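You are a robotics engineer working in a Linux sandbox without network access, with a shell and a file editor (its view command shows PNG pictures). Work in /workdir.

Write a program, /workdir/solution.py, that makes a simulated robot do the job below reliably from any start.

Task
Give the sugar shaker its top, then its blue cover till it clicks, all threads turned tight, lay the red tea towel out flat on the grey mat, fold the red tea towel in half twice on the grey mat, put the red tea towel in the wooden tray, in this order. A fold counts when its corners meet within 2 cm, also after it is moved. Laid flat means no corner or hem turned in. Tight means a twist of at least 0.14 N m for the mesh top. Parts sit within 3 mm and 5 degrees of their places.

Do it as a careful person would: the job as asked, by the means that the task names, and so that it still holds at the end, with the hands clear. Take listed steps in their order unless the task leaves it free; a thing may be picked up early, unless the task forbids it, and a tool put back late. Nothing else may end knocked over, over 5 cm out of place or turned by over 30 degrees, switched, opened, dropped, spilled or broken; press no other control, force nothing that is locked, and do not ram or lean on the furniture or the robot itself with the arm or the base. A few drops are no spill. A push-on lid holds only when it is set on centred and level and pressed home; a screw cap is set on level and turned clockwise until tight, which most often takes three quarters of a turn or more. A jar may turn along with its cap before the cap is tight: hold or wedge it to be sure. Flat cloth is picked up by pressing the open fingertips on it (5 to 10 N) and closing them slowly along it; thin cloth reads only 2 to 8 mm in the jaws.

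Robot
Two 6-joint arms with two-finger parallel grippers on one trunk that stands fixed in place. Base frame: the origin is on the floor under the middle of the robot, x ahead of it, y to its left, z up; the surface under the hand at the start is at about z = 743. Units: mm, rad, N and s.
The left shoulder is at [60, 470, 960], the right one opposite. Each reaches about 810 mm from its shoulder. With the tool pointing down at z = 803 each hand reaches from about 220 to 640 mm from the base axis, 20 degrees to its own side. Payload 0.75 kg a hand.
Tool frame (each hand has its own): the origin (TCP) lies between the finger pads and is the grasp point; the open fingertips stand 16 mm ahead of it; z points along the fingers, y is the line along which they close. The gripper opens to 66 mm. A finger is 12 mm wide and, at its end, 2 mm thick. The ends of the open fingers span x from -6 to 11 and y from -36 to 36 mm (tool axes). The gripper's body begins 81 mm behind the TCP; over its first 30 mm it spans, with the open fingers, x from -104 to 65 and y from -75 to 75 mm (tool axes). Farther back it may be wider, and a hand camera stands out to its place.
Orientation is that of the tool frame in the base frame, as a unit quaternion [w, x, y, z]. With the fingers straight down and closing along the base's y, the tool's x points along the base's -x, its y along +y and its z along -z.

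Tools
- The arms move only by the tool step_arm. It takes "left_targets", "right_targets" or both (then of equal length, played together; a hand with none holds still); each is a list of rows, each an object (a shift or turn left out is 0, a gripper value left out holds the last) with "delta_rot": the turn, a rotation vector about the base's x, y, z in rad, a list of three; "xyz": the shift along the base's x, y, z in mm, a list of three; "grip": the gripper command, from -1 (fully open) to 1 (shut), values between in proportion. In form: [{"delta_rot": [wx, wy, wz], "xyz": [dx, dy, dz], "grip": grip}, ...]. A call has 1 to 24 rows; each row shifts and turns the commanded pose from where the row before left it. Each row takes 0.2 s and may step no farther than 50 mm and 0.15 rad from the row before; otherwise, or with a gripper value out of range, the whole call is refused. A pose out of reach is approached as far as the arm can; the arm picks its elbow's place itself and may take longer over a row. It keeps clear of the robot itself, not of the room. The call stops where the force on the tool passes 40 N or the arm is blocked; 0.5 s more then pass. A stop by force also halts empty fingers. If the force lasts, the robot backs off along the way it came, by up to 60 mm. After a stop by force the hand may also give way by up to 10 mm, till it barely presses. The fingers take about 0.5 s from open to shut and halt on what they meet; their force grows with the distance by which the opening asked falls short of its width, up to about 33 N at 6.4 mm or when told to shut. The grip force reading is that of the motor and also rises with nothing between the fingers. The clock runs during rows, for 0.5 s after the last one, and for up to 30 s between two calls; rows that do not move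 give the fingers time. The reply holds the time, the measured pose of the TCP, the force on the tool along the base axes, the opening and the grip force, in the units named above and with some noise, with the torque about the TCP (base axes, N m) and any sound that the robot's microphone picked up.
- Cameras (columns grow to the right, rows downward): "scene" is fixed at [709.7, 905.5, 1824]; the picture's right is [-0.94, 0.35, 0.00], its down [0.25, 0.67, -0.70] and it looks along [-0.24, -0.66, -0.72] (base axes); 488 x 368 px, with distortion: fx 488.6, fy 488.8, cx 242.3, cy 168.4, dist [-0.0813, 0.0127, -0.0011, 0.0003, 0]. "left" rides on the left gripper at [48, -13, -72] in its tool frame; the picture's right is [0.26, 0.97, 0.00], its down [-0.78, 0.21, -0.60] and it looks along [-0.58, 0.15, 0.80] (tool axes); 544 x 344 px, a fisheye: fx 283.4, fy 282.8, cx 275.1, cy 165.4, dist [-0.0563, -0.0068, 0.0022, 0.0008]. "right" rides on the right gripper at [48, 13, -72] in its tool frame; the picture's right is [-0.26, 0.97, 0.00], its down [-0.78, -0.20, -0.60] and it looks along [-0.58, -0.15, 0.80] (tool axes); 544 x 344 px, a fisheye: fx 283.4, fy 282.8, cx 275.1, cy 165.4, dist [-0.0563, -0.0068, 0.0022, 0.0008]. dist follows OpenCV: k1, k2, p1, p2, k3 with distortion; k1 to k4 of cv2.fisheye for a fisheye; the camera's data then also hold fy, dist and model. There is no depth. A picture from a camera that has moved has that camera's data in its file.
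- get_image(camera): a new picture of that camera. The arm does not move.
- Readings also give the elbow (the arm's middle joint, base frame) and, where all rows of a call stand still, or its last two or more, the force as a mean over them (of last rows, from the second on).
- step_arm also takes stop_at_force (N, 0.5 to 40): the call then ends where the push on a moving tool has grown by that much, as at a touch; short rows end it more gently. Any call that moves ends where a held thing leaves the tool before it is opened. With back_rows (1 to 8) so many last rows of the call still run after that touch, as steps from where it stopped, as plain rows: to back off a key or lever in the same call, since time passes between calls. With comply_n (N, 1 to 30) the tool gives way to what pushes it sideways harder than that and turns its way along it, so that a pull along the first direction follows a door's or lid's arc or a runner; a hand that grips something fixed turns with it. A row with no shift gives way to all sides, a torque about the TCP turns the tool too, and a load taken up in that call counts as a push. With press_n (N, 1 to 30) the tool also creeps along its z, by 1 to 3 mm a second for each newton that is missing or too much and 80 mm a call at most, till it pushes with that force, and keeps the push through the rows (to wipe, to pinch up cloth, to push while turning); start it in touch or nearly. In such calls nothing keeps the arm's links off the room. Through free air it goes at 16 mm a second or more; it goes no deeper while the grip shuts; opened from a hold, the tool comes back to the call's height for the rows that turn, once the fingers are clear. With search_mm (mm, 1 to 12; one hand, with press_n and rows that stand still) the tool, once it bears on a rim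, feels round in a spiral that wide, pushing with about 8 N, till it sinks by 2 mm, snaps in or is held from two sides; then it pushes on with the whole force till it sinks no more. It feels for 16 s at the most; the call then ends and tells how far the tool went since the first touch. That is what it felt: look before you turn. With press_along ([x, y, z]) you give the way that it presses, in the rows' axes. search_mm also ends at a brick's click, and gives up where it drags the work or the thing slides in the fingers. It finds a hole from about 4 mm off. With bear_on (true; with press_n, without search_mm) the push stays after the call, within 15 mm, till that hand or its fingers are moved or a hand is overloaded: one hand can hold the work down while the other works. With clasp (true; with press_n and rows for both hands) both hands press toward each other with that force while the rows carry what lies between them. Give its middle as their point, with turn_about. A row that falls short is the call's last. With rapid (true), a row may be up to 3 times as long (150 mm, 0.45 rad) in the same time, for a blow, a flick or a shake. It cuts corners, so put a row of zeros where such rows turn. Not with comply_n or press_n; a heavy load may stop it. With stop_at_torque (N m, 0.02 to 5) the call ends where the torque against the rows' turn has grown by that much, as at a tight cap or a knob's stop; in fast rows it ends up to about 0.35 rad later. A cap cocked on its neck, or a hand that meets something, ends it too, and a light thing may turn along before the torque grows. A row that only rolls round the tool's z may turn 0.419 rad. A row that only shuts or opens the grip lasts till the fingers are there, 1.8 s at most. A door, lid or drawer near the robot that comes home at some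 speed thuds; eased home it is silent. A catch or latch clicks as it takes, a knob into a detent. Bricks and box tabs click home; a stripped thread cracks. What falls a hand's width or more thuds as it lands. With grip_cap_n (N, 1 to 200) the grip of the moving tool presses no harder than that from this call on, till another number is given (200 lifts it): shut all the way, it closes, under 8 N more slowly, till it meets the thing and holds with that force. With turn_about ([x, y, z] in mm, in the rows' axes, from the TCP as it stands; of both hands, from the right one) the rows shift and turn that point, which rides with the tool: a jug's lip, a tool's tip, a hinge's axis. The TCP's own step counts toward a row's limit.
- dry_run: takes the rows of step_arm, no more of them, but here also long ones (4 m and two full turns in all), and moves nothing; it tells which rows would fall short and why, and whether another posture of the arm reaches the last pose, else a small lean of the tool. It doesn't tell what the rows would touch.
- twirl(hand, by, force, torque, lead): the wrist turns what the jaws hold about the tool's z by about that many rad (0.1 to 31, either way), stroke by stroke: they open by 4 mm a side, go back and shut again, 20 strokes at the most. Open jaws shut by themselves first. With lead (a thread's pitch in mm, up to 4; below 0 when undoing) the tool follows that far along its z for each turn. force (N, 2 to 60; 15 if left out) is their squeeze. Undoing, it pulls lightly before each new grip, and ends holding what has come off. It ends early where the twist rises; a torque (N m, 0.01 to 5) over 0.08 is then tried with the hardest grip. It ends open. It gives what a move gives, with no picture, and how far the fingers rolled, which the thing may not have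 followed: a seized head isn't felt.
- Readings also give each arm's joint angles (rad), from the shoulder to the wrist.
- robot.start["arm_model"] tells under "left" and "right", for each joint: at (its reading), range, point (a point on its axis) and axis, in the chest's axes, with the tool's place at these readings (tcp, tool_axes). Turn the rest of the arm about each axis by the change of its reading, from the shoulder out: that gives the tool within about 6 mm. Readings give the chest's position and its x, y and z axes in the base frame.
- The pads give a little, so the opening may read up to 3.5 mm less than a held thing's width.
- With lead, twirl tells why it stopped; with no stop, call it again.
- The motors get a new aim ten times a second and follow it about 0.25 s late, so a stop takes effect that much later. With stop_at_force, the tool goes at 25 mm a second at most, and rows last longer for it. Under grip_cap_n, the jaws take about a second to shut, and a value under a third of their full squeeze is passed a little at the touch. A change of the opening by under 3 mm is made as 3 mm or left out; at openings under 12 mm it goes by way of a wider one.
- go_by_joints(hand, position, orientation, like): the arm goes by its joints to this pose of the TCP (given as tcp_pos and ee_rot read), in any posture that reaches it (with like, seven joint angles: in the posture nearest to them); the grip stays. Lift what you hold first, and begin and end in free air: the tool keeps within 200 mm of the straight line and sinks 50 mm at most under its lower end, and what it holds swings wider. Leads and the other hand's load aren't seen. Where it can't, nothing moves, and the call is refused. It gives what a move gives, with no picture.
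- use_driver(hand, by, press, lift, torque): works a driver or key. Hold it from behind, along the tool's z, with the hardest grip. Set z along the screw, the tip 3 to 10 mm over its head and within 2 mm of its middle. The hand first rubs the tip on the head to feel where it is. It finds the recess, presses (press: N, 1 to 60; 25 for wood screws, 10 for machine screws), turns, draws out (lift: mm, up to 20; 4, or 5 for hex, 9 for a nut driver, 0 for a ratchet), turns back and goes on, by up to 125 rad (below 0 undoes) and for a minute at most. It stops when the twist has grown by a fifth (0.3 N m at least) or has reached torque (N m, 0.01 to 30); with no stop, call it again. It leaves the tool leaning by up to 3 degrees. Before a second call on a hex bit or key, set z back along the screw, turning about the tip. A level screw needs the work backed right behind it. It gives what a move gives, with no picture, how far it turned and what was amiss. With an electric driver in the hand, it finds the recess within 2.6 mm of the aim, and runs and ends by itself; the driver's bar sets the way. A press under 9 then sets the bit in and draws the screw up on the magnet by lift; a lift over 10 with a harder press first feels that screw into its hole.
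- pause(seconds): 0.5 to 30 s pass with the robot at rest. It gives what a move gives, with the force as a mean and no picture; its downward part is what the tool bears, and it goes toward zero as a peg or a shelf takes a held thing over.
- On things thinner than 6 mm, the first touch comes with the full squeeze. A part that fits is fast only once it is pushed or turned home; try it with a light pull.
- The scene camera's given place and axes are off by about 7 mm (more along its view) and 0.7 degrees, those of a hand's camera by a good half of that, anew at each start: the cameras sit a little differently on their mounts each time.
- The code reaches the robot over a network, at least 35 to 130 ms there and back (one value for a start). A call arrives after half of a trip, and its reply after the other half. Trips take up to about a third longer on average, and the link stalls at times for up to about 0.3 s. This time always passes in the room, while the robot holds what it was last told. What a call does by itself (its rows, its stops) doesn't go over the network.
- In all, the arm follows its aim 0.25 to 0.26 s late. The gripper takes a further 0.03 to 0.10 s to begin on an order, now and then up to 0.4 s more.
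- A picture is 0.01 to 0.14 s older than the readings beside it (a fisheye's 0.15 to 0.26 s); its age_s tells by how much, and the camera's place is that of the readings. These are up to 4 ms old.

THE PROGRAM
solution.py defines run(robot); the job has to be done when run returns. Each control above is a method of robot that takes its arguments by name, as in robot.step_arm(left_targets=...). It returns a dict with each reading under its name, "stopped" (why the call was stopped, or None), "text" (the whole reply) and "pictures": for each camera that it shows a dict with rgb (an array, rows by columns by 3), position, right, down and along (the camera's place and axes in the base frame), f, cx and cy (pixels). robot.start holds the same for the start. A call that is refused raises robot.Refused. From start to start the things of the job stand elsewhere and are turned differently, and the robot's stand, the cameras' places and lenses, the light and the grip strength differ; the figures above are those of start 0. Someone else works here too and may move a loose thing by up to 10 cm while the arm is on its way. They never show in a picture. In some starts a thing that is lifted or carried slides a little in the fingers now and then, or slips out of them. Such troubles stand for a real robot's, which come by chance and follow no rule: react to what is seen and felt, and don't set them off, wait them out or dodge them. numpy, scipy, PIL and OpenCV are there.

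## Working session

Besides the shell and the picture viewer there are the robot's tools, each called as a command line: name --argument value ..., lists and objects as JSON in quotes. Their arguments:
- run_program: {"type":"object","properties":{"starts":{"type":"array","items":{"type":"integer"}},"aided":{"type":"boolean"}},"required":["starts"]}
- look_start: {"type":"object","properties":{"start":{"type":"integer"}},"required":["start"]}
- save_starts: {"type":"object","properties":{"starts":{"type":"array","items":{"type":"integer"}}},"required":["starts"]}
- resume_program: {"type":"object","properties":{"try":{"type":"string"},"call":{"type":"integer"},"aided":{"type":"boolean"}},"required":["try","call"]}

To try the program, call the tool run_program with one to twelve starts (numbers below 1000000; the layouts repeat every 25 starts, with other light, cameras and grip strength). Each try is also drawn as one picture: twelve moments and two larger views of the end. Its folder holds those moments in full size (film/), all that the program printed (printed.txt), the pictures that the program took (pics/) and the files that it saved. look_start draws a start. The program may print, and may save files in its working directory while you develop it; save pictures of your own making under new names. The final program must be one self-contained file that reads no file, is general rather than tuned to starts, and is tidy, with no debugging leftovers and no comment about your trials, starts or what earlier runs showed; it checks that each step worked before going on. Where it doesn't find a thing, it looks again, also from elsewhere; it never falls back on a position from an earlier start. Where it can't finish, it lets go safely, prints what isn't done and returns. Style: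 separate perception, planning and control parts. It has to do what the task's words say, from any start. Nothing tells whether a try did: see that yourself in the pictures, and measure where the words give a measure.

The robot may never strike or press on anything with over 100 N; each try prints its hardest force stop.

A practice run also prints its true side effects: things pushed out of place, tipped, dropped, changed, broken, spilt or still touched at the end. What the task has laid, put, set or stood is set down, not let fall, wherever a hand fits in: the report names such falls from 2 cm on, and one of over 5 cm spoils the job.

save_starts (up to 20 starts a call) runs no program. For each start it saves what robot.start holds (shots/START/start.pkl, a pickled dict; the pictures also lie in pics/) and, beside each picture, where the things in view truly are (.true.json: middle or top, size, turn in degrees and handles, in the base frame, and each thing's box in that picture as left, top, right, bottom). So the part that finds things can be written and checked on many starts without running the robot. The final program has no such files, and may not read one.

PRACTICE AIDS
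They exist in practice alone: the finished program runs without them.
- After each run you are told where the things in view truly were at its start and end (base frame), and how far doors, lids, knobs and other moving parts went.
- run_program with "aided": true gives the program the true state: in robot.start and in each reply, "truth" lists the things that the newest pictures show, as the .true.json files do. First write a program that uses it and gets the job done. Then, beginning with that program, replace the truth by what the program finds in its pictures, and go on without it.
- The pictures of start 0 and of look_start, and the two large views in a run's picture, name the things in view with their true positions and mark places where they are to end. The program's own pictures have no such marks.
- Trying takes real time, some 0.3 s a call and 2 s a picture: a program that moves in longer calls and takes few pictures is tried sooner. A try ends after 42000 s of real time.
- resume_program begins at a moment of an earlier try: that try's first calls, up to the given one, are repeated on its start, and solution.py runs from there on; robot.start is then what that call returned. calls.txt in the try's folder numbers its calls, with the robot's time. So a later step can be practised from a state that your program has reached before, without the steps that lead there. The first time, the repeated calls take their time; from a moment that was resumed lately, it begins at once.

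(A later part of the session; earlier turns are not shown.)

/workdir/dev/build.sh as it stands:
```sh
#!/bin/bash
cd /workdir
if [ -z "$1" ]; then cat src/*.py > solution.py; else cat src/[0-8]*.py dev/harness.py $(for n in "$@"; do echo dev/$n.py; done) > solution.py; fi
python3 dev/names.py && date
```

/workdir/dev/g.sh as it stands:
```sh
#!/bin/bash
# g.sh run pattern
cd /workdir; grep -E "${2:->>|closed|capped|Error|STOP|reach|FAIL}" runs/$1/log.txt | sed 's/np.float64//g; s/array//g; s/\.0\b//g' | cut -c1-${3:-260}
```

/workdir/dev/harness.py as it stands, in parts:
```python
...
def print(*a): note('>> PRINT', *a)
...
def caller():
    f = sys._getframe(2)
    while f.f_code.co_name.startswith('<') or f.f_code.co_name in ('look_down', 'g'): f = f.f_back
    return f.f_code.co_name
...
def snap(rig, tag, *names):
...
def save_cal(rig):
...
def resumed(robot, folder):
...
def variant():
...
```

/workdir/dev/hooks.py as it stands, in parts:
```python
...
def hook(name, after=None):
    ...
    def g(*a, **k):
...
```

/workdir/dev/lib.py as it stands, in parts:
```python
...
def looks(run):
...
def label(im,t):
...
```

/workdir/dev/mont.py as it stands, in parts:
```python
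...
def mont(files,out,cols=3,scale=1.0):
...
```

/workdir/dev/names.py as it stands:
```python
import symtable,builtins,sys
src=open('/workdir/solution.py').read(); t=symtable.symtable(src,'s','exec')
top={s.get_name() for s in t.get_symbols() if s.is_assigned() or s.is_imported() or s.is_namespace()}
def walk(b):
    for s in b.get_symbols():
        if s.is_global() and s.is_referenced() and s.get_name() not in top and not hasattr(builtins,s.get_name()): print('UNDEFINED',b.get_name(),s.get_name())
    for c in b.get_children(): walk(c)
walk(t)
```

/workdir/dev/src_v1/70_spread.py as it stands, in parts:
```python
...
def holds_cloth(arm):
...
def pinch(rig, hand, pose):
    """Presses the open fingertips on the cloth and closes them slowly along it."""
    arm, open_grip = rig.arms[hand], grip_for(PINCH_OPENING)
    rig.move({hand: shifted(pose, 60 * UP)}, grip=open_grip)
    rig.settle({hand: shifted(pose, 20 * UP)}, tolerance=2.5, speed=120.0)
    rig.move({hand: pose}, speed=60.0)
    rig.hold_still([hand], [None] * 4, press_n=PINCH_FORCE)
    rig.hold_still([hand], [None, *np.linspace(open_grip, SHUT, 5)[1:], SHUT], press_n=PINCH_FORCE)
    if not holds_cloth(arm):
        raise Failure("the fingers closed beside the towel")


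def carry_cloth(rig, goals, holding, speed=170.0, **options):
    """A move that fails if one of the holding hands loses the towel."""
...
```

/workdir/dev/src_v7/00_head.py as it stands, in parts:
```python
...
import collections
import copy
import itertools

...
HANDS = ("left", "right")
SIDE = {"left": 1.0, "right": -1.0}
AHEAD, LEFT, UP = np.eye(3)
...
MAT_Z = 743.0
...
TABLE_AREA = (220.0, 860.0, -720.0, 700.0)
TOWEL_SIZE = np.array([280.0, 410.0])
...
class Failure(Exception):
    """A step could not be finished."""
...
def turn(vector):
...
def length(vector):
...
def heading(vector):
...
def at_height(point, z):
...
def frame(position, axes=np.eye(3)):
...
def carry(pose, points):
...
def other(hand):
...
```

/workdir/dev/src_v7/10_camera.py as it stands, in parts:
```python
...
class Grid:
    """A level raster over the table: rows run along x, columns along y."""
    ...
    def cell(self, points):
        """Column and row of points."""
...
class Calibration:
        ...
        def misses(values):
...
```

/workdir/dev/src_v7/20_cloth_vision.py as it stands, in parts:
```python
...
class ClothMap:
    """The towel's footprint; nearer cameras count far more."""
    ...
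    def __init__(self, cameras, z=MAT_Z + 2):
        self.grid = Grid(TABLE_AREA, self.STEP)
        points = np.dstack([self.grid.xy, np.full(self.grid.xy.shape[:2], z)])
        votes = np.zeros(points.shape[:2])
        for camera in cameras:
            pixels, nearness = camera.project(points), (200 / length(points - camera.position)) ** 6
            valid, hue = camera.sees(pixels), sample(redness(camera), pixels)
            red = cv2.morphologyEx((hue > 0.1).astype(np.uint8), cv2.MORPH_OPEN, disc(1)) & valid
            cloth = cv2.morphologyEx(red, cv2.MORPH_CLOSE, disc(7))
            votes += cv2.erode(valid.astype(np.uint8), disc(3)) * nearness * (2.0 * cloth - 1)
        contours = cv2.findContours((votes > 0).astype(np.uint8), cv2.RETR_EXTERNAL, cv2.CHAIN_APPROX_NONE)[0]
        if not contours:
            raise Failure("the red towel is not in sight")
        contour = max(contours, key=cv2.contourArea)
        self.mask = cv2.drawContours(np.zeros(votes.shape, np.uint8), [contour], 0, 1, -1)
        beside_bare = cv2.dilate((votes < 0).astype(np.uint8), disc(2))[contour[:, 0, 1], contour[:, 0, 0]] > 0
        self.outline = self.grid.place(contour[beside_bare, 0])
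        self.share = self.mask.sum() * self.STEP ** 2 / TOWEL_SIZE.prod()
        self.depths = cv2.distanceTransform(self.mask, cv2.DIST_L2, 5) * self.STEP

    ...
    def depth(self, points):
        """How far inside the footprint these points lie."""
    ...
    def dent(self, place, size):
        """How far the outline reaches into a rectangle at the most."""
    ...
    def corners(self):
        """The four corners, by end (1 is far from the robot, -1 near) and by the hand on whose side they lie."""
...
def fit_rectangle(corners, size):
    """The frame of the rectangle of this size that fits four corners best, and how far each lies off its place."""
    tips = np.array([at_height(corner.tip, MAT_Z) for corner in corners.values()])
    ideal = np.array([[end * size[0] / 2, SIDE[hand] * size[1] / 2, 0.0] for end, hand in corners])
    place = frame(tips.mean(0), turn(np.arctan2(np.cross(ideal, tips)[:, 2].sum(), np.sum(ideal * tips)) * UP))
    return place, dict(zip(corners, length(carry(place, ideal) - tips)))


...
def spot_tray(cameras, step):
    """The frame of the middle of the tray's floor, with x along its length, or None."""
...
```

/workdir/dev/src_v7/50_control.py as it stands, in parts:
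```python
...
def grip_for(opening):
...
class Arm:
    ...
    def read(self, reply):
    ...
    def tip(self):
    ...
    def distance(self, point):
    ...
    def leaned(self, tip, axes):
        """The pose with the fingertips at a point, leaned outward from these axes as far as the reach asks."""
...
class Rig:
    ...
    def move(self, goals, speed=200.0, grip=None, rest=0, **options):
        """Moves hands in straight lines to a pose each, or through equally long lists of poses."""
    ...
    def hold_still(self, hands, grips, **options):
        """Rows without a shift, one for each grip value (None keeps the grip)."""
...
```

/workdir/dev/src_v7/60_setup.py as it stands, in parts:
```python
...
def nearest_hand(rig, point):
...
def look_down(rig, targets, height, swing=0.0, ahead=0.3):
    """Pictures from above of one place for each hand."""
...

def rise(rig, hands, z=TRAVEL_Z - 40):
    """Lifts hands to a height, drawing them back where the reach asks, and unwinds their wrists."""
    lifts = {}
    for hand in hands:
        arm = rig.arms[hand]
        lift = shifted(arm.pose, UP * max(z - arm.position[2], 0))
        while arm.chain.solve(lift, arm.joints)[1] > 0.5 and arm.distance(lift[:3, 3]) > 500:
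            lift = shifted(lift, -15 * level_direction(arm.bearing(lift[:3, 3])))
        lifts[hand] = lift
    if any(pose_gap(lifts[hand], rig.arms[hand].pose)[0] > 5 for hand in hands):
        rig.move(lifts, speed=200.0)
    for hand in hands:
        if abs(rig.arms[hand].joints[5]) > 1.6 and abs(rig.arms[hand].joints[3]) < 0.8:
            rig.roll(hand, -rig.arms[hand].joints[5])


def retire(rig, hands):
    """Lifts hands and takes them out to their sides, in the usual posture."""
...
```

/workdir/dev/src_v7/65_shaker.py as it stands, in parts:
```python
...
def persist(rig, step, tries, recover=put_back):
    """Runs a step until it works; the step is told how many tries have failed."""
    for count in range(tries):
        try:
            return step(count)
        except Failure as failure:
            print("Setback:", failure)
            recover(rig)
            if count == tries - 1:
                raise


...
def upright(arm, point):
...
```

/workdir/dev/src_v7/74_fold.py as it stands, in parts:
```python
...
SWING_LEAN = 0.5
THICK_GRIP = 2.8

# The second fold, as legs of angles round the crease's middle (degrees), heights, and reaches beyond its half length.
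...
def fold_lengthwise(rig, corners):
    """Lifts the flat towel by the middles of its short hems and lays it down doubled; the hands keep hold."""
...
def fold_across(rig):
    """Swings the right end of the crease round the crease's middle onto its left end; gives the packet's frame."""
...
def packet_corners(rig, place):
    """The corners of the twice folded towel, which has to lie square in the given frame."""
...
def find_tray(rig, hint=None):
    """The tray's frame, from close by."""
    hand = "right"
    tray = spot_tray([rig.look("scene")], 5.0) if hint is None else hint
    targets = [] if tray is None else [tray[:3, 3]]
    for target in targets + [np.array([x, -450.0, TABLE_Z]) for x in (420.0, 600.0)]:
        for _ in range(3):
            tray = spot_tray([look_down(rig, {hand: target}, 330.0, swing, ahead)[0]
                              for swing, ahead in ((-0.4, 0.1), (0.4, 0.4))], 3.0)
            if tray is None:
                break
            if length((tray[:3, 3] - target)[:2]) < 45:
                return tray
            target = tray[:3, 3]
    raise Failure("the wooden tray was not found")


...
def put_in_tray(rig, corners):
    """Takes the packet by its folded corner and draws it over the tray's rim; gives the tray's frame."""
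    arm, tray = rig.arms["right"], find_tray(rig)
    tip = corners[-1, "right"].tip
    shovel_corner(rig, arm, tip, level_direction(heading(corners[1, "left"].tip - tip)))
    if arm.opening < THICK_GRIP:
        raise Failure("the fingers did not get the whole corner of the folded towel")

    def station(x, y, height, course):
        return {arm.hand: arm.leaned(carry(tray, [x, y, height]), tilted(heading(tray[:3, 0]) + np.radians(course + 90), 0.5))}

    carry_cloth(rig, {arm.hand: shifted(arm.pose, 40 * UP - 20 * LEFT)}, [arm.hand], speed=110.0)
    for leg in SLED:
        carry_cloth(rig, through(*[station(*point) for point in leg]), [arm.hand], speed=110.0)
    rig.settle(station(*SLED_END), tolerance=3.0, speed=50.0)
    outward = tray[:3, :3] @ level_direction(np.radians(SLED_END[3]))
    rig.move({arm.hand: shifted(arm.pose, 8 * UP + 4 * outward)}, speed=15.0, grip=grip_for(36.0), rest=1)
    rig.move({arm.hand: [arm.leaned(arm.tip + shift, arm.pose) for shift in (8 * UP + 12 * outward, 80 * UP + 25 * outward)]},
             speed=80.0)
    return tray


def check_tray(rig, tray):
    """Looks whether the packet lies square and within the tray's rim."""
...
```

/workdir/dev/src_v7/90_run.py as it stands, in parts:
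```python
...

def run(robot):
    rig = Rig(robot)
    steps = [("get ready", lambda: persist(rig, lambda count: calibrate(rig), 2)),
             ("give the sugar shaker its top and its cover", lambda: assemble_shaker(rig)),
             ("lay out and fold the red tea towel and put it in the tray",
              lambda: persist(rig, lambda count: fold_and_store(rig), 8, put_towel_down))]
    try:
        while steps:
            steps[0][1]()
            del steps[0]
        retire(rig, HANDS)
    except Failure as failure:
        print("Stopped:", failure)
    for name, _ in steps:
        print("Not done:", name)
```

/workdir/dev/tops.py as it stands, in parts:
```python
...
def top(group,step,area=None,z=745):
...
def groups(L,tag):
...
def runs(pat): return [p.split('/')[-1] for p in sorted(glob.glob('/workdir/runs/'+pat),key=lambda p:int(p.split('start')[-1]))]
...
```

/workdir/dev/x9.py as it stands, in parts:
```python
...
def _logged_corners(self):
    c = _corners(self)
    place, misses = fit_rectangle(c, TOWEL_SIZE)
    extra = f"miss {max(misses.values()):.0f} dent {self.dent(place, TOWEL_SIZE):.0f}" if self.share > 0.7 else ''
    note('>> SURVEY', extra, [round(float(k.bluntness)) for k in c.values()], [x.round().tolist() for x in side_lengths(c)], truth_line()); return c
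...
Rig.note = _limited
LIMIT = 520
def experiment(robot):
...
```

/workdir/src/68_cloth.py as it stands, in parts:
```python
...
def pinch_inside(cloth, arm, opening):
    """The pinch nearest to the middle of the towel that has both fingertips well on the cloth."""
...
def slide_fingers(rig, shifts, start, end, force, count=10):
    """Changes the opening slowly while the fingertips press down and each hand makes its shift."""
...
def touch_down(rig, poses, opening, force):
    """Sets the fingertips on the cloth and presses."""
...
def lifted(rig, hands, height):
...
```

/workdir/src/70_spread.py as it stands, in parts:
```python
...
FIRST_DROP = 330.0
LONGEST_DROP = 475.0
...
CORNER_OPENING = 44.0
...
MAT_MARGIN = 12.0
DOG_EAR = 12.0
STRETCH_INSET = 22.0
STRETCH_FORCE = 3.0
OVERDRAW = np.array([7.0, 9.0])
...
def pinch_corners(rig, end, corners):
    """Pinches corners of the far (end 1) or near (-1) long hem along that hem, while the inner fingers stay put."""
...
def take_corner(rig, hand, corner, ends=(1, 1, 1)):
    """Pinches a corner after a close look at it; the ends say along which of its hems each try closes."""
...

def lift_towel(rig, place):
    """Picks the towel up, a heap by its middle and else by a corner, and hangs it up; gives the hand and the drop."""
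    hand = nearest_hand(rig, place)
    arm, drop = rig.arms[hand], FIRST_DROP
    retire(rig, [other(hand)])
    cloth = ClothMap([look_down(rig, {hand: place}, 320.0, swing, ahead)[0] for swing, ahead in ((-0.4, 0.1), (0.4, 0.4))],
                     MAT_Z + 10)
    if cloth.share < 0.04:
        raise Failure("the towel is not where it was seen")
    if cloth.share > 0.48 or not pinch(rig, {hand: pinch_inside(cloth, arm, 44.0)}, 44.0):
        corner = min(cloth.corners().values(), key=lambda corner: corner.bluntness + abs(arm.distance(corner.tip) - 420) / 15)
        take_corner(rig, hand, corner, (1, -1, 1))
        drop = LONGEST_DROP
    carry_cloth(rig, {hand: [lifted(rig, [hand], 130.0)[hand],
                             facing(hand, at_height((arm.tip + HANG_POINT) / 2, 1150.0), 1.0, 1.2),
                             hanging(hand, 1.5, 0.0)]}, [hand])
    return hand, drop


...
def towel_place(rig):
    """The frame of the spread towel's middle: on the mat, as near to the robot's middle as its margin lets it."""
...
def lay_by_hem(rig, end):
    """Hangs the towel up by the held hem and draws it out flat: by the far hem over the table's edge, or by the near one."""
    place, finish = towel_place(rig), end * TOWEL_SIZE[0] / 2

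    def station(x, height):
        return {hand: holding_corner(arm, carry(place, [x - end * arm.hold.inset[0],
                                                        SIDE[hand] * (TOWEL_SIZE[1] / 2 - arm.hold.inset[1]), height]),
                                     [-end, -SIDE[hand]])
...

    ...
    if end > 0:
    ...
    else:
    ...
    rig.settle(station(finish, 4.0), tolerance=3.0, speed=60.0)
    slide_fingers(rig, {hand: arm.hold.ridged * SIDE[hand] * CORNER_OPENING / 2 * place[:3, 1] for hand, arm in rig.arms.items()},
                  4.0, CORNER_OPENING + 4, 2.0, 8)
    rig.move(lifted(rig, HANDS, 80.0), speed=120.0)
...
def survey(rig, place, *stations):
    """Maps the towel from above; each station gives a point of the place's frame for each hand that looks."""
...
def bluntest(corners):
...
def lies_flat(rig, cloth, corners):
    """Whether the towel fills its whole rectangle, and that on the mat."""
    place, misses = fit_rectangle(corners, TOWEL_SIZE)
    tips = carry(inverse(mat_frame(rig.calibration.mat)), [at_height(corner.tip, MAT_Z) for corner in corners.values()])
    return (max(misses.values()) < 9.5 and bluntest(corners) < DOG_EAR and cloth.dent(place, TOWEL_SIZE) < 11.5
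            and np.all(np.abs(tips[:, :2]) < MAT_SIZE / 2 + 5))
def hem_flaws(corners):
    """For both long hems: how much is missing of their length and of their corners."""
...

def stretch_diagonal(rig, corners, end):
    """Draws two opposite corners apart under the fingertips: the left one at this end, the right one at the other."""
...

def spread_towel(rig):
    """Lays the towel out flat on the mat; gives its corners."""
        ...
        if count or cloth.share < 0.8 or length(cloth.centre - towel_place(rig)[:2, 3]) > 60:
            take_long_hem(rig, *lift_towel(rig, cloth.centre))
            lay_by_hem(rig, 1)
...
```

View /workdir/view/a.png

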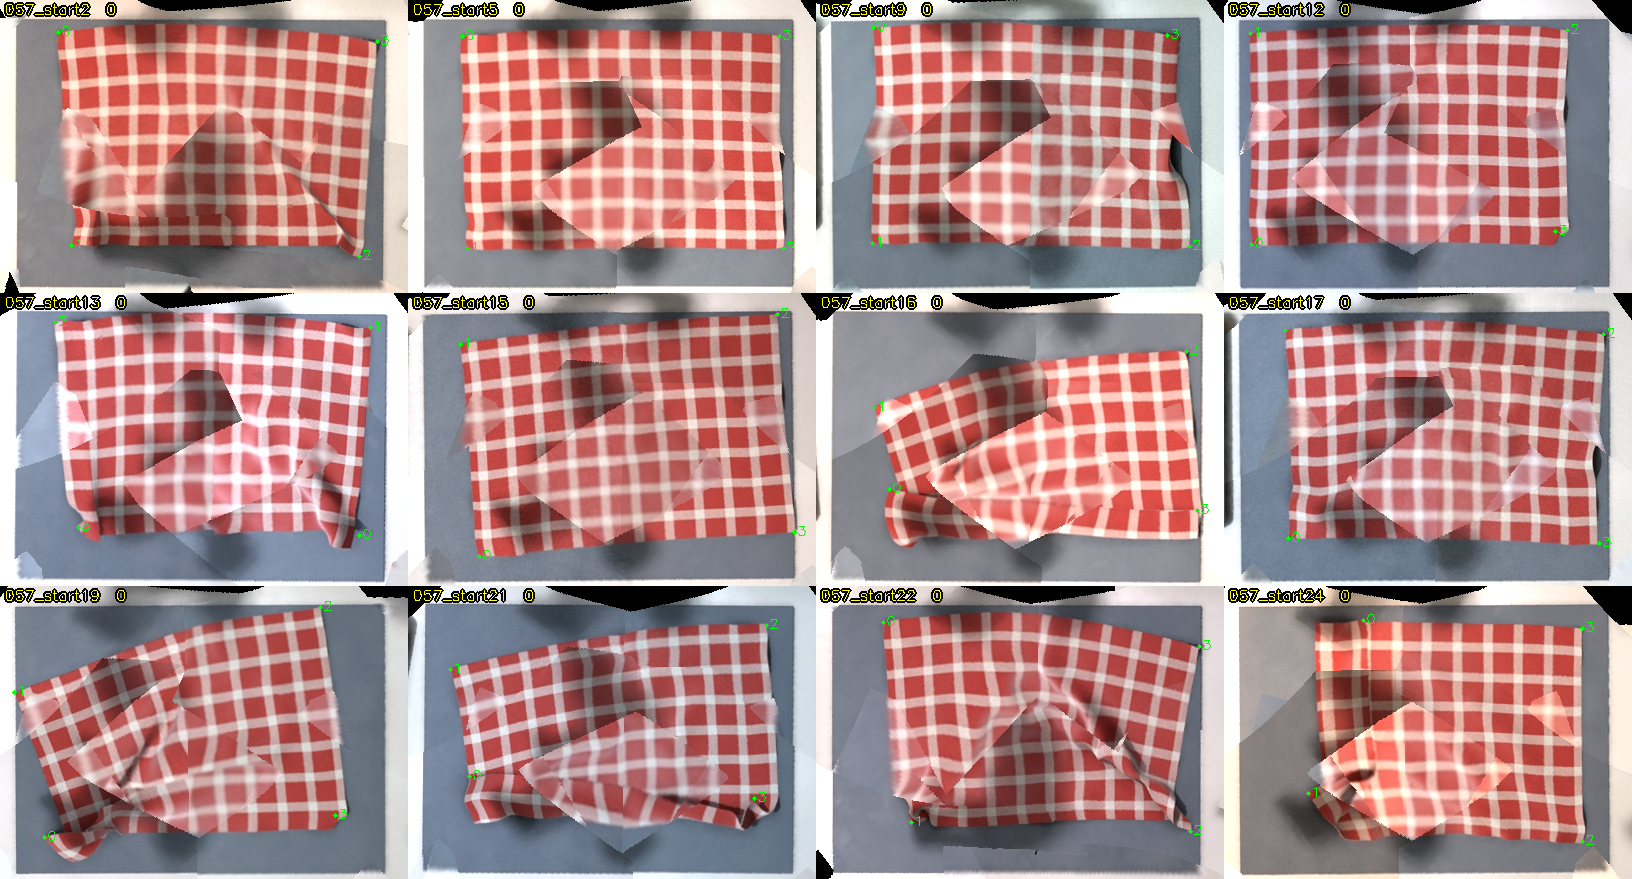

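```bash
cd /workdir/dev; cat lib.py | head -50; cat > ears.py <<'E'
from tops import *
rows=[]
for run in runs('057_start*')+runs('058_start*'):
    for k,G in enumerate(groups(looks(run),'survey')):
        if len(G)<4 or 'corners' not in G[-1]: continue
        try: cloth=ClothMap([l['cam'] for l in G]); c=cloth.corners()
        except Failure: continue
        place,miss=fit_rectangle(c,TOWEL_SIZE)
        if max(miss.values())>26: continue
        T=G[-1]['corners']
        for key,corner in c.items():
            t=T[np.argmin(length(T[:,:2]-corner.tip))]
            rows.append((round(float(corner.bluntness),1),round(float((t[:2]-corner.tip)@corner.inward)),int(t[2]),round(float(cloth.depth(t[None,:2])[0])),run[-2:],k,key))
rows.sort()
print(len(rows)); print([r[0] for r in rows if r[3]<5 and r[0]<6].__len__(), 'flat under 6')
for r in rows:
    if r[0]>=6 or r[3]>=5: print(r)
E
python3 ears.py
```

```text
import glob,os
_src=''.join(open(f).read() for f in sorted(glob.glob('/workdir/src/[0-8]*.py')))
exec(compile(_src,'lib','exec'))
import pickle,json,time,sys
from mont import mont
np.set_printoptions(precision=2,suppress=True,linewidth=200)
def bgr(a): return np.clip(a[...,::-1],0,255).astype(np.uint8).copy()
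def looks(run):
    L=pickle.load(open(f'/workdir/runs/{run}/looks.pkl','rb'))
    for l in L:
        c=Camera.__new__(Camera); c.__dict__.update(l['cam']); c.rgb=c.rgb.astype(np.float32); c.clear=c.clear.astype(np.float32); l['cam']=c
        l['T']={t['name']:t for t in l['truth'] or []}
        if 'red tea towel' in l['T'] and 'grey mat' in l['T']:
            m=l['T']['grey mat']; true=frame(m['top'],turn(np.radians(m['yaw']+90)*UP)); l['to_cal']=mat_frame(l['mat'])@inverse(true)
            l['corners']=carry(l['to_cal'],np.array(l['T']['red tea towel']['own_corners']))
    return L
def label(im,t):
    cv2.putText(im,t,(4,14),0,0.5,(0,0,0),3); cv2.putText(im,t,(4,14),0,0.5,(0,255,255),1); return im
168
128 flat under 6
(2.1, 12, 744, 7, 't2', 6, (1, 'left'))
(2.4, 14, 744, 10, '19', 5, (1, 'right'))
(2.6, 15, 744, 10, '12', 4, (1, 'left'))
(6.0, -3, 744, 0, 't9', 2, (1, 'left'))
(6.2, -2, 744, 0, '17', 0, (1, 'right'))
(6.2, -1, 744, 1, 't2', 2, (1, 'left'))
(6.3, -3, 755, 0, '12', 1, (-1, 'left'))
(6.4, -3, 744, 0, 't2', 3, (1, 'left'))
(6.4, -2, 744, 0, '21', 1, (-1, 'left'))
(6.6, -4, 744, 0, '21', 2, (-1, 'left'))
(6.6, 0, 749, 1, '17', 5, (1, 'right'))
(6.7, -2, 744, 0, 't5', 0, (1, 'left'))
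(7.2, 0, 744, 2, '15', 0, (1, 'right'))
(7.3, -2, 744, 0, '12', 0, (1, 'right'))
(7.3, -1, 744, 0, '12', 5, (1, 'left'))
(7.6, 0, 748, 2, '24', 3, (1, 'right'))
(7.9, -3, 744, 0, 't2', 1, (1, 'left'))
(8.0, 7, 744, 3, '19', 5, (1, 'left'))
(8.6, -1, 747, 1, '17', 2, (1, 'right'))
(9.1, -2, 747, 0, '12', 3, (-1, 'left'))
(9.1, -1, 745, 1, '16', 1, (-1, 'left'))
(9.3, -4, 744, 0, 't9', 0, (1, 'left'))
(10.1, 5, 749, 2, '19', 3, (1, 'left'))
(11.0, 16, 744, 8, 't2', 4, (1, 'right'))
(11.1, 15, 744, 12, 't2', 5, (1, 'right'))
(11.9, -1, 744, 1, '12', 4, (1, 'right'))
(12.1, -1, 768, 0, '21', 1, (1, 'left'))
(12.3, 14, 744, 11, 't2', 6, (1, 'right'))
(12.4, 30, 744, 22, 't2', 3, (1, 'right'))
(14.8, 11, 744, 10, '12', 0, (1, 'left'))
(15.5, 11, 744, 10, '19', 6, (1, 'left'))
(16.2, 11, 744, 10, '12', 6, (1, 'left'))
(16.3, 9, 744, 8, '12', 2, (1, 'left'))
(16.6, 11, 744, 9, '19', 8, (1, 'left'))
(16.6, 14, 744, 8, '17', 3, (1, 'left'))
(17.4, 10, 744, 9, '19', 1, (1, 'left'))
(17.6, 10, 744, 10, '17', 5, (1, 'left'))
(18.4, 15, 744, 12, '12', 1, (1, 'left'))
(19.2, 10, 744, 10, '19', 7, (1, 'left'))
(19.8, 10, 744, 10, '19', 2, (1, 'left'))
```

```bash
cd /workdir/dev; cat > ears2.py <<'E'
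from tops import *
ims=[]
for run,k,key in [('057_start2',6,(1,'left')),('057_start19',5,(1,'right')),('057_start12',4,(1,'left')),('057_start19',5,(1,'left')),('057_start2',4,(1,'right')),('057_start12',0,(1,'left')),
                  ('057_start12',4,(1,'right')),('057_start9',0,(1,'left')),('057_start16',1,(-1,'left')),('057_start2',1,(1,'left')),('057_start12',0,(1,'right')),('057_start5',0,(1,'left'))]:
    G=groups(looks(run),'survey')[k]; cloth=ClothMap([l['cam'] for l in G]); c=cloth.corners()[key]
    area=(c.tip[0]-60+30*c.inward[0],c.tip[0]+60+30*c.inward[0],c.tip[1]-60+30*c.inward[1],c.tip[1]+60+30*c.inward[1]); g=Grid(area,0.5)
    im=top(G,0.5,area)
    for u in g.cell(cloth.outline): cv2.circle(im,tuple(u.round().astype(int)),1,(255,255,0),-1)
    ims.append(label(im,f'{run[-2:]} {k} {c.bluntness:.0f}'))
mont(ims,'/workdir/view/a.png',6,1.0)
E
python3 ears2.py
```

```text
(no output)
```

View /workdir/view/a.png

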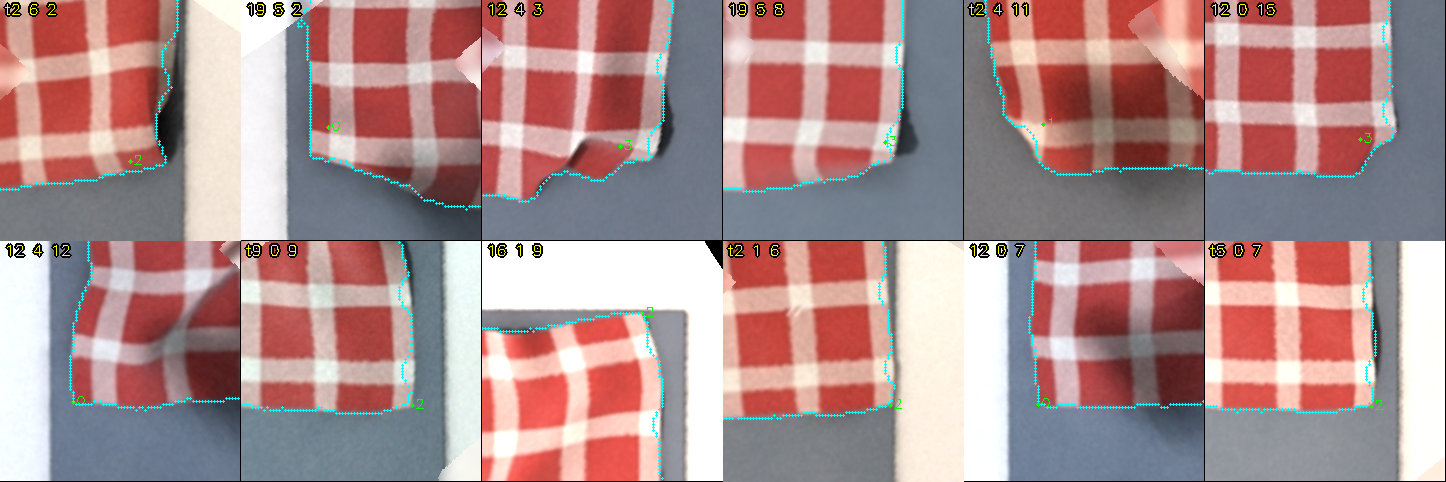

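```bash
cd /workdir/dev; cat > ears3.py <<'E'
from tops import *
def fit_outline(cloth,place):
    def res(p):
        local=(cloth.outline-p[:2])@turn(p[2]*UP)[:2,:2]
        return np.min(TOWEL_SIZE/2-np.abs(local),axis=1)
    p=least_squares(res,[*place[:2,3],heading(place[:3,0])],loss='soft_l1',f_scale=2.0,x_scale=[1,1,0.005]).x
    return frame([p[0],p[1],MAT_Z],turn(p[2]*UP))
def blunt(cloth,c,lo,hi):
    offsets=cloth.outline-c.tip; ring=(length(offsets)>lo)&(length(offsets)<hi); side=offsets@[-c.inward[1],c.inward[0]]
    hems=[offsets[ring&(s*side>0)].astype(np.float32) for s in (1,-1)]
    lines=np.array([cv2.fitLine(h,cv2.DIST_HUBER,0,0.01,0.01).reshape(2,2) for h in hems]); n=lines[:,0,::-1]*[1,-1]
    m=np.linalg.lstsq(n,np.sum(n*lines[:,1],1),rcond=None)[0]
    return (-m)@c.inward
rows=[]
for run in runs('057_start*')+runs('058_start*'):
    for k,G in enumerate(groups(looks(run),'survey')):
        if len(G)<4 or 'corners' not in G[-1]: continue
        try: cloth=ClothMap([l['cam'] for l in G]); c=cloth.corners()
        except Failure: continue
        place,miss=fit_rectangle(c,TOWEL_SIZE)
        if max(miss.values())>14: continue
        T=G[-1]['corners']; P=fit_outline(cloth,place); out=[]
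        for key,corner in c.items():
            t=T[np.argmin(length(T[:,:2]-corner.tip))]; ear=cloth.depth(t[None,:2])[0]>=3
            r=carry(P,[key[0]*140,SIDE[key[1]]*205,0])[:2]
            out.append(f"{'*' if ear else ' '}{corner.bluntness:2.0f}/{blunt(cloth,corner,15,130):3.0f}/{(corner.tip-r)@corner.inward:3.0f}")
        print(run[2:3],run[-2:],k,f'miss {max(miss.values()):2.0f} dent {cloth.dent(P,TOWEL_SIZE):2.0f} top {G[-1]["T"]["red tea towel"]["top_z"]:.0f}',*out)
E
python3 ears3.py
```

```text
7 t2 1 miss 13 dent 12 top 757   6/  6/  1   2/ -2/  4   1/  2/ 13   2/  1/  0
7 t2 2 miss 13 dent 16 top 757   2/ -1/ -4   3/ -2/ 12   2/ -1/ 10   1/  0/  6
7 t5 0 miss  5 dent  6 top 752   7/  7/ -2   2/  2/  4   2/  4/  5   2/  2/  1
7 t9 0 miss 11 dent 22 top 760   9/  8/ -0   5/  1/  0 * 2/ -2/ 14   1/  0/  3
7 t9 2 miss  7 dent  8 top 752   6/  5/  0   3/ -1/  6   1/  0/  5   1/ -0/  5
7 12 0 miss 10 dent  7 top 750 *15/ 13/  8   7/  6/  2   4/  5/  3   2/  0/  5
7 12 2 miss 11 dent  8 top 753 *16/ 15/ 10   2/  4/ -2   3/  2/  3   1/ -2/  6
7 12 5 miss 11 dent 11 top 757   7/  7/  9   2/  2/  2   3/  3/ -3   1/ -0/ 10
7 12 6 miss 12 dent  9 top 755 *16/ 13/ 10   5/  2/ -2   1/  3/  2   2/ -4/  9
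7 13 1 miss  8 dent  7 top 755   3/  3/  3   5/  4/  3   1/  1/  7   2/  1/ -1
7 13 2 miss  4 dent  9 top 750   2/  3/ -2   3/  2/  2   2/  1/  5   2/  3/  1
7 15 0 miss  2 dent  4 top 751   2/  2/ -3   7/  6/  1   3/  2/ -0   2/ -1/  4
7 16 1 miss  6 dent  6 top 757   0/  1/  6   4/  2/  3   9/  4/  1   3/  1/  2
7 17 0 miss  9 dent 14 top 756   5/  1/  3   6/  1/  6   4/  5/  7   1/  1/  6
7 17 2 miss 11 dent 14 top 762   6/  2/  4   9/ -2/  1   3/  4/  8   2/ -1/ 10
7 19 1 miss 12 dent 11 top 754 *17/ 12/ 12   1/ -0/  0   4/ -1/  0   3/ -1/  5
7 19 2 miss  8 dent  8 top 753 *20/ 15/  9   1/ -0/ -2   4/  4/  5   1/ -2/  5
7 19 6 miss 11 dent  9 top 759 *15/ 12/  7 * 3/  1/  7   2/ -1/  2   3/ -2/  6
7 19 7 miss  9 dent  9 top 759 *19/ 14/  9 * 3/  2/  8   2/ -1/  2   3/ -2/  6
7 19 8 miss 11 dent 10 top 754 *17/ 14/ 13   2/  3/  3   2/ -1/  1   1/  0/  6
7 21 2 miss  5 dent  6 top 752   4/  3/ -3   0/  1/ -0   7/  6/  7   1/ -1/  5
7 22 1 miss 13 dent 20 top 757   1/ -1/  1   1/  0/ 10   1/ -1/ 12   1/ -8/  8
7 22 2 miss  6 dent  9 top 752   4/  3/ -4   1/  0/  4   1/  1/  4   1/  1/  6
7 24 3 miss  4 dent  5 top 750   4/  0/ -3   8/  6/ -1   1/  2/  4   4/  1/ -1
8 t2 1 miss  4 dent  3 top 752   8/  5/  0   2/  0/ -5   6/  5/ -1   3/  3/  3
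8 t2 2 miss  5 dent  5 top 752   6/  6/ -5   3/ -1/ -0   4/  4/  4   5/  3/ -3
8 t2 3 miss  5 dent  1 top 751   6/  5/ -0   3/  0/ -6   6/  3/ -3   5/  5/  1
```

```bash
cd /workdir
python3 - <<'E'
def sub(p, old, new):
    s=open(p).read(); assert s.count(old)==1, (p, old, s.count(old)); open(p,'w').write(s.replace(old,new))
def between(p, a, b, new):
    s=open(p).read(); i=s.index(a); j=s.index(b,i); open(p,'w').write(s[:i]+new+s[j:])
P='src/70_spread.py'
between(P,'def stretch_diagonal','def spread_towel','''def stretch_diagonal(rig, corners):
    """Draws the ends of the slacker diagonal apart under the fingertips, and strokes right over a blunt corner."""
    end = min((1, -1), key=lambda end: length(corners[end, "left"].tip - corners[-end, "right"].tip))
    place, poses, shifts = fit_rectangle(corners, TOWEL_SIZE)[0], {}, {}
    for hand, arm in rig.arms.items():
        corner, signs = corners[end * SIDE[hand], hand], np.array([end, 1.0]) * SIDE[hand]
        point = at_height(corner.tip + STRETCH_INSET * corner.inward, MAT_Z + 3)
        beyond = OVERDRAW + 12 * (corner.bluntness >= DOG_EAR)
        poses[hand] = arm.leaned(point, upright(arm, point))
        shifts[hand] = carry(place, [*signs * (TOWEL_SIZE / 2 + beyond), 0.0]) - at_height(corner.tip, MAT_Z)
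    touch_down(rig, poses, 0.0, STRETCH_FORCE)
    slide_fingers(rig, shifts, 0.0, 0.0, STRETCH_FORCE)
    rig.move(lifted(rig, HANDS, 80.0), speed=120.0)


def smooth_towel(rig):
    """Stretches the opened towel, or lays it anew by its better hem, till it is flat; gives its corners, or None."""
    end, lays, pulls = 1, 0, 0
    while True:
        cloth = survey(rig, towel_place(rig), *({hand: (x, SIDE[hand] * y) for hand in HANDS} for x, y in ((115, 185), (-125, 165))))
        corners = cloth.corners()
        if lies_flat(rig, cloth, corners):
            return corners
        if pulls < (3 if bluntest(corners) < DOG_EAR else 1) and fit_rectangle(corners, TOWEL_SIZE)[1] < 30:
            stretch_diagonal(rig, corners)
            pulls += 1
            continue
        flaws = hem_flaws(corners)
        end = end if flaws[end] + 8 < flaws[-end] else -end
        if lays == 3 or flaws[end] > 45:
            return None
        lays, pulls = lays + 1, 0
        if pinch_corners(rig, end, {hand: corners[end, hand] for hand in HANDS}):
            lay_by_hem(rig, end)


''')
sub(P,'DOG_EAR = 12.0','DOG_EAR = 10.5')
sub(P,'''    place, misses = fit_rectangle(corners, TOWEL_SIZE)
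''','''    place, miss = fit_rectangle(corners, TOWEL_SIZE)
''')
sub(P,'max(misses.values()) < 9.5 and bluntest(corners) < DOG_EAR and cloth.dent(place, TOWEL_SIZE) < 11.5','miss < 7.5 and bluntest(corners) < DOG_EAR and cloth.dent(place, TOWEL_SIZE) < 10.5')
sub(P,'''    slide_fingers(rig, {hand: arm.hold.ridged * SIDE[hand] * CORNER_OPENING / 2 * place[:3, 1] for hand, arm in rig.arms.items()},
                  4.0, CORNER_OPENING + 4, 2.0, 8)''','''    rig.hold_still(HANDS, [grip_for(12.0)])
    slide_fingers(rig, {hand: arm.hold.ridged * SIDE[hand] * CORNER_OPENING / 2 * place[:3, 1] for hand, arm in rig.arms.items()},
                  12.0, CORNER_OPENING + 4, 2.0, 8)''')
between(P,'def lift_towel','    carry_cloth(rig, {hand: [lifted(rig, [hand], 130.0)','''def lift_towel(rig, cloth):
    """Picks the towel up, a heap by its middle and else by a corner, and hangs it up; gives the hand and the drop."""
    hand, drop = nearest_hand(rig, cloth.centre), FIRST_DROP
    retire(rig, [other(hand)])
    cloth = ClothMap(cloth.cameras + look_twice(rig, hand, cloth.centre, 320.0), MAT_Z + 10)
    if cloth.share < 0.04:
        raise Failure("the towel is not where it was seen")
    if cloth.share > 0.48 or not pinch(rig, {hand: pinch_inside(cloth, rig.arms[hand], 44.0)}, 44.0):
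        hand, corner = min(itertools.product(HANDS, cloth.corners().values()),
                           key=lambda pair: pair[1].bluntness + ((rig.arms[pair[0]].distance(pair[1].tip) - 420) / 50) ** 2)
        retire(rig, [other(hand)])
        take_corner(rig, hand, corner, (1, -1, 1))
        drop = LONGEST_DROP
    arm = rig.arms[hand]
''')
sub(P,'lift_towel(rig, cloth.centre)','lift_towel(rig, cloth)')
V='src/20_cloth_vision.py'
sub(V,'''        self.grid = Grid(TABLE_AREA, self.STEP)
''','''        self.cameras, self.grid = cameras, Grid(TABLE_AREA, self.STEP)
''')
sub(V,'and how far each lies off its place."""','and how far one lies off its place at the most."""')
sub(V,'return place, dict(zip(corners, length(carry(place, ideal) - tips)))','return place, length(carry(place, ideal) - tips).max()')
sub('src/60_setup.py','def rise(rig','''def look_twice(rig, hand, target, height):
    """Two pictures of one place that make up for what the fingers hide."""
    return [look_down(rig, {hand: target}, height, swing, ahead)[0] for swing, ahead in ((-0.4, 0.1), (0.4, 0.4))]


def rise(rig''')
F='src/74_fold.py'
sub(F,'''spot_tray([look_down(rig, {hand: target}, 330.0, swing, ahead)[0]
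                              for swing, ahead in ((-0.4, 0.1), (0.4, 0.4))], 3.0)''','spot_tray(look_twice(rig, hand, target, 330.0), 3.0)')
sub(F,'THICK_GRIP = 2.8\n','')
sub(F,'''    if arm.opening < THICK_GRIP:
        raise Failure("the fingers did not get the whole corner of the folded towel")''','''    if not holds_cloth(arm):
        raise Failure("the fingers did not get the corner of the folded towel")''')
sub('src/65_shaker.py','''            recover(rig)
''','''            with contextlib.suppress(Failure):
                recover(rig)
''')
sub('src/00_head.py','import copy\n','import contextlib\nimport copy\n')
sub('dev/hooks.py','''place, misses = fit_rectangle(c, TOWEL_SIZE)
    extra = f"miss {max(misses.values()):.0f}''','''place, miss = fit_rectangle(c, TOWEL_SIZE)
    extra = f"miss {miss:.0f}''')
sub('dev/harness.py',"('look_down', 'g')","('look_down', 'look_twice', 'g')")
E
cat >> dev/hooks.py <<'E'
hook('stretch_diagonal')
hook('lay_by_hem', lambda r, rig, end: end)
E
cat > dev/z2.py <<'E'
LIMIT = 1e9
def experiment(robot):
    rig = resumed(robot, f'057_start{variant()}')
    snap(rig, 'truth', 'scene')
    fold_lengthwise(rig, smooth_towel(rig))
    c = packet_corners(rig, fold_across(rig))
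    check_tray(rig, put_in_tray(rig, c))
    retire(rig, HANDS)
E
dev/build.sh hooks z2
```

```text
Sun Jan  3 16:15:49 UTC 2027Traceback (most recent call last):
  File "<stdin>", line 92, in <module>
  File "<stdin>", line 2, in sub
AssertionError: ('dev/hooks.py', 'place, misses = fit_rectangle(c, TOWEL_SIZE)\n    extra = f"miss {max(misses.values()):.0f}', 0)
```

resume_program --try "057_start24" --call 289 --aided true

```text
start 24: the program ran to its end; ended at 593 s after 73 calls; force stops 0; side effects: none; picture: runs/059_start24/film.png
truly, at the start (base frame, mm): shaker can middle [734.0, -231.0, 781.0], turned -65.0 degrees; mesh top middle [631.0, -424.0, 750.0], turned -67.0 degrees; blue cover middle [731.0, 278.0, 746.0], turned -120.0 degrees; red tea towel middle [428.0, 441.0, 762.0], its own corners [[390.0, 415.0, 742.0], [424.0, 327.0, 741.0], [496.0, 342.0, 770.0], [512.0, 543.0, 741.0]], 26% lying open; grey mat top [443.0, 40.0, 743.0], turned -90.0 degrees; linen tray top [415.0, -365.0, 745.0], turned -85.0 degrees; tea towel middle [68.0, 1048.0, 913.0], its own corners [[-46.0, 881.0, 911.0], [-41.0, 883.0, 913.0], [-42.0, 890.0, 914.0], [-42.0, 894.0, 916.0]], 26% lying open; wooden tray middle [415.0, -365.0, 752.0], turned -85.0 degrees
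truly, at the end (base frame, mm): shaker can middle [734.0, -231.0, 781.0], turned -65.0 degrees; mesh top middle [631.0, -424.0, 750.0], turned -67.0 degrees; blue cover middle [731.0, 278.0, 746.0], turned -120.0 degrees; red tea towel middle [428.0, -361.0, 749.0], its own corners [[334.0, -293.0, 750.0], [337.0, -294.0, 747.0], [337.0, -282.0, 750.0], [340.0, -286.0, 749.0]], 27% lying open; grey mat top [443.0, 40.0, 743.0], turned -90.0 degrees; linen tray top [417.0, -366.0, 745.0], turned -85.0 degrees; wooden tray middle [417.0, -366.0, 752.0], turned -85.0 degrees
```

```bash
cd /workdir; dev/g.sh 059_start24 '>>|STOP|Error' 250; cd dev; python3 sh2.py 3 0.9 059_start24:strip,pin,pin_end,shovel,-1,-2
```

```text
[18 500s] >> < pinch True aim [([416, 212, 745]), ([ 430, -173,  745])] lean [0, 0.5] l:w2.4 tip[417 209 745] c1@119 r:w2.4 tip[ 433 -170  748] c3@121
```

View /workdir/view/a.png

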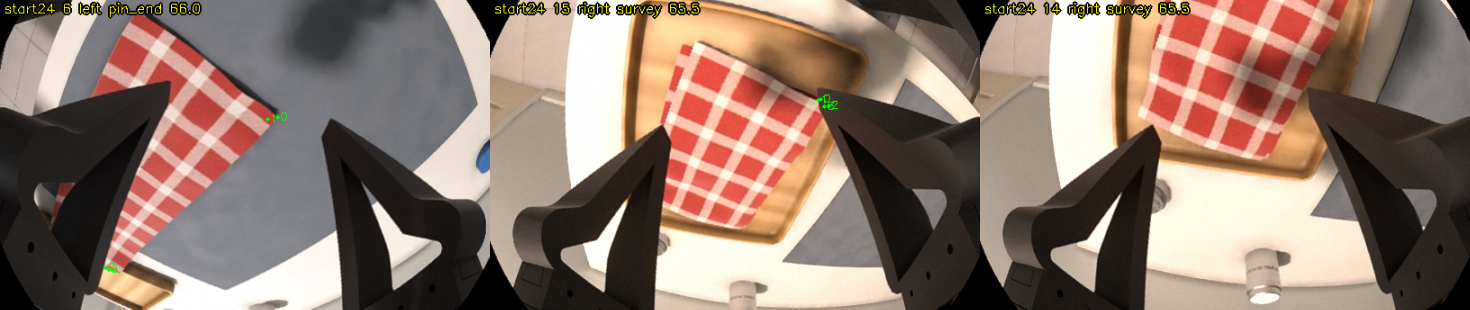

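```bash
cd /workdir; wc -l dev/hooks.py dev/x9.py; grep -n "misses" dev/x9.py src/*.py | cut -c1-160; grep -n "look_twice\|contextlib" src/*.py dev/harness.py | cut -c1-140; cat dev/hooks.py | cut -c1-120
```

```text
  45 dev/hooks.py
  29 dev/x9.py
  74 total
dev/x9.py:8:    place, misses = fit_rectangle(c, TOWEL_SIZE)
dev/x9.py:9:    extra = f"miss {max(misses.values()):.0f} dent {self.dent(place, TOWEL_SIZE):.0f}" if self.share > 0.7 else ''
src/10_camera.py:279:        def misses(values):
src/10_camera.py:294:            scaled = least_squares(lambda values: np.r_[np.concatenate(misses(values)) / scale, values], scaled,
src/10_camera.py:296:            agreeing = [int(np.sum(np.abs(miss) < 1.0)) for miss in misses(scaled)]
src/50_control.py:215:            misses = {hand: max(gap[0], 100 * gap[1]) for hand, gap in gaps.items()}
src/50_control.py:217:                     for hand, goal in goals.items() if misses[hand] > tolerance}
src/50_control.py:220:        return max(misses.values())
src/00_head.py:3:import contextlib
src/60_setup.py:51:def look_twice(rig, hand, target, height):
src/65_shaker.py:184:            with contextlib.suppress(Failure):
src/70_spread.py:150:    cloth = ClothMap(cloth.cameras + look_twice(rig, hand, cloth.centre, 320.0), MAT_Z + 10)
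src/74_fold.py:127:            tray = spot_tray(look_twice(rig, hand, target, 330.0), 3.0)
def corners():
    return to_cal(np.array(thing('red tea towel')['own_corners'], float))
def cs(): return corners().astype(int).tolist()
def hook(name, after=None):
    f = globals()[name]
    def g(*a, **k):
        try:
            r = f(*a, **k)
        except Failure as e:
            note('>> <', name, 'FAILED', e); raise
        note('>> <', name, after(r, *a) if after else '')
        return r
    globals()[name] = g
def grips(rig, look=True):
    if look and STATE['truth']: snap(rig, 'truth', 'scene')
    out = []
    for h, a in rig.arms.items():
        if a.opening < 30:
            d = length(corners() - a.tip) if STATE['truth'] else np.zeros(1)
            out.append(f"{h[0]}:w{a.opening} tip{a.tip.astype(int)} c{d.argmin()}@{d.min():.0f}")
    return ' '.join(out)
def run_number():
    import re
    return int(re.search(r'/(\d+)_[^/]*$', os.getcwd()).group(1))
def tell(rig, tag, *cams):
    snap(rig, tag, *(cams or ('scene',)))
    t = thing('red tea towel')
    note('>>', tag, cs(), 'top', t['top_z'], 'open', t['lies_open'], grips(rig, False))
def named_corners():
    c = corners(); m = c.mean(0)
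    return {(f, h): int(np.argmax((c - m)[:, 0] * (1 if f == 'far' else -1) + (c - m)[:, 1] * SIDE[h])) for f in ('far',
V = open('/workdir/dev/variant').read().split()
def spread4():
    c = corners(); return max(length(a - b) for a in c for b in c).round(1)
def pairs():
    c = corners(); return (c[0] - c[1]).round().tolist(), (c[3] - c[2]).round().tolist()
def sides():
    c = corners(); return length(c - np.roll(c, -1, 0)).round().astype(int).tolist()
def finger_pose(point, axes, opening):
    s = -np.sign(axes[2, 1]) or 1.0
    return frame(np.asarray(point, float) - axes[:3, :3] @ (TIP + [0, s * opening / 2, 0]), axes[:3, :3])
hook("pinch", lambda r, rig, poses, *a: f"{r} aim {[carry(p, TIP).astype(int) for p in poses.values()]} lean {[round(flo
hook('catch_lowest_corner', lambda r, rig, *a: f"span {r:.0f} {grips(rig)}")
hook('stretch_diagonal')
hook('lay_by_hem', lambda r, rig, end: end)
```

```bash
cd /workdir
python3 - <<'E'
s=open('dev/x9.py').read()
s=s.replace('place, misses = fit','place, miss = fit').replace('max(misses.values())','miss')
i=s.index('LIMIT = 520')
open('dev/hooks2.py','w').write(s[:i]); open('dev/x9.py','w').write(s[i:])
s=open('dev/harness.py').read().replace("('look_down', 'g')","('look_down', 'look_twice', 'g')"); open('dev/harness.py','w').write(s)
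E
cat dev/sh.py dev/s5.py | cut -c1-220
```

```text
def foot(part):
    t = thing(part.name); return to_cal(np.array([*t['centre'][:2], t['foot_top_z'][0]]))
def state(rig, tag, *cams):
    snap(rig, tag, *cams)
    note('>>', tag, *[f"{t['name'][-5:]} {np.array(t['centre']).astype(int).tolist()} y{t['yaw']:.0f} t{t['tilt']} z{t['foot_top_z'][0]:.0f};" for t in map(thing, (CAN.name, TOP.name, COVER.name))])
_fit_part = fit_part
def fit_part(cameras, part, guess, spread):
    r = _fit_part(cameras, part, guess, spread)
    f = sys._getframe(1)
    while f.f_code.co_name in ('measure_part',): f = f.f_back
    if STATE['truth'] and (r[1] > 0.38 or f.f_code.co_name != 'match_parts'): note('> fit', f.f_code.co_name, part.name, f'{r[1]:.2f}', 'err', r[0][:3, 3] - foot(part), 'moved', (r[0][:3, 3] - guess), 'tilt', np.degrees(
    return r
for _n in ('move_part', 'screw_on_top', 'click_on_cover'):
    hook(_n, lambda r, rig, *a: state(rig, 'after', 'scene') if STATE['truth'] else '')
hook('screwing_stroke', lambda r, rig, hand, seat: f"{r} j5 {rig.arms[hand].joints[5]:.2f} M {rig.arms[hand].moment[2]}")
def experiment(robot):
    rig = Rig(robot); calibrate(rig); save_cal(rig); state(rig, 'start', 'scene')
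    assemble_shaker(rig); retire(rig, HANDS); state(rig, 'end', 'scene')
```

```bash
cd /workdir
cat > dev/full.py <<'E'
LIMIT = 1000
_calibrate = calibrate
def calibrate(rig): _calibrate(rig); save_cal(rig)
for _n in ('move_part', 'screw_on_top', 'click_on_cover', 'assemble_shaker'): hook(_n)
hook('screwing_stroke', lambda r, rig, hand, seat: f"{r[1]} j5 {rig.arms[hand].joints[5]:.2f} M {rig.arms[hand].moment[2]}")
exec(open('/workdir/src/90_run.py').read().replace('def run(', 'def experiment('))
E
dev/build.sh hooks hooks2 full
```

```text
UNDEFINED run experiment
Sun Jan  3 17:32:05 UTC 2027
```

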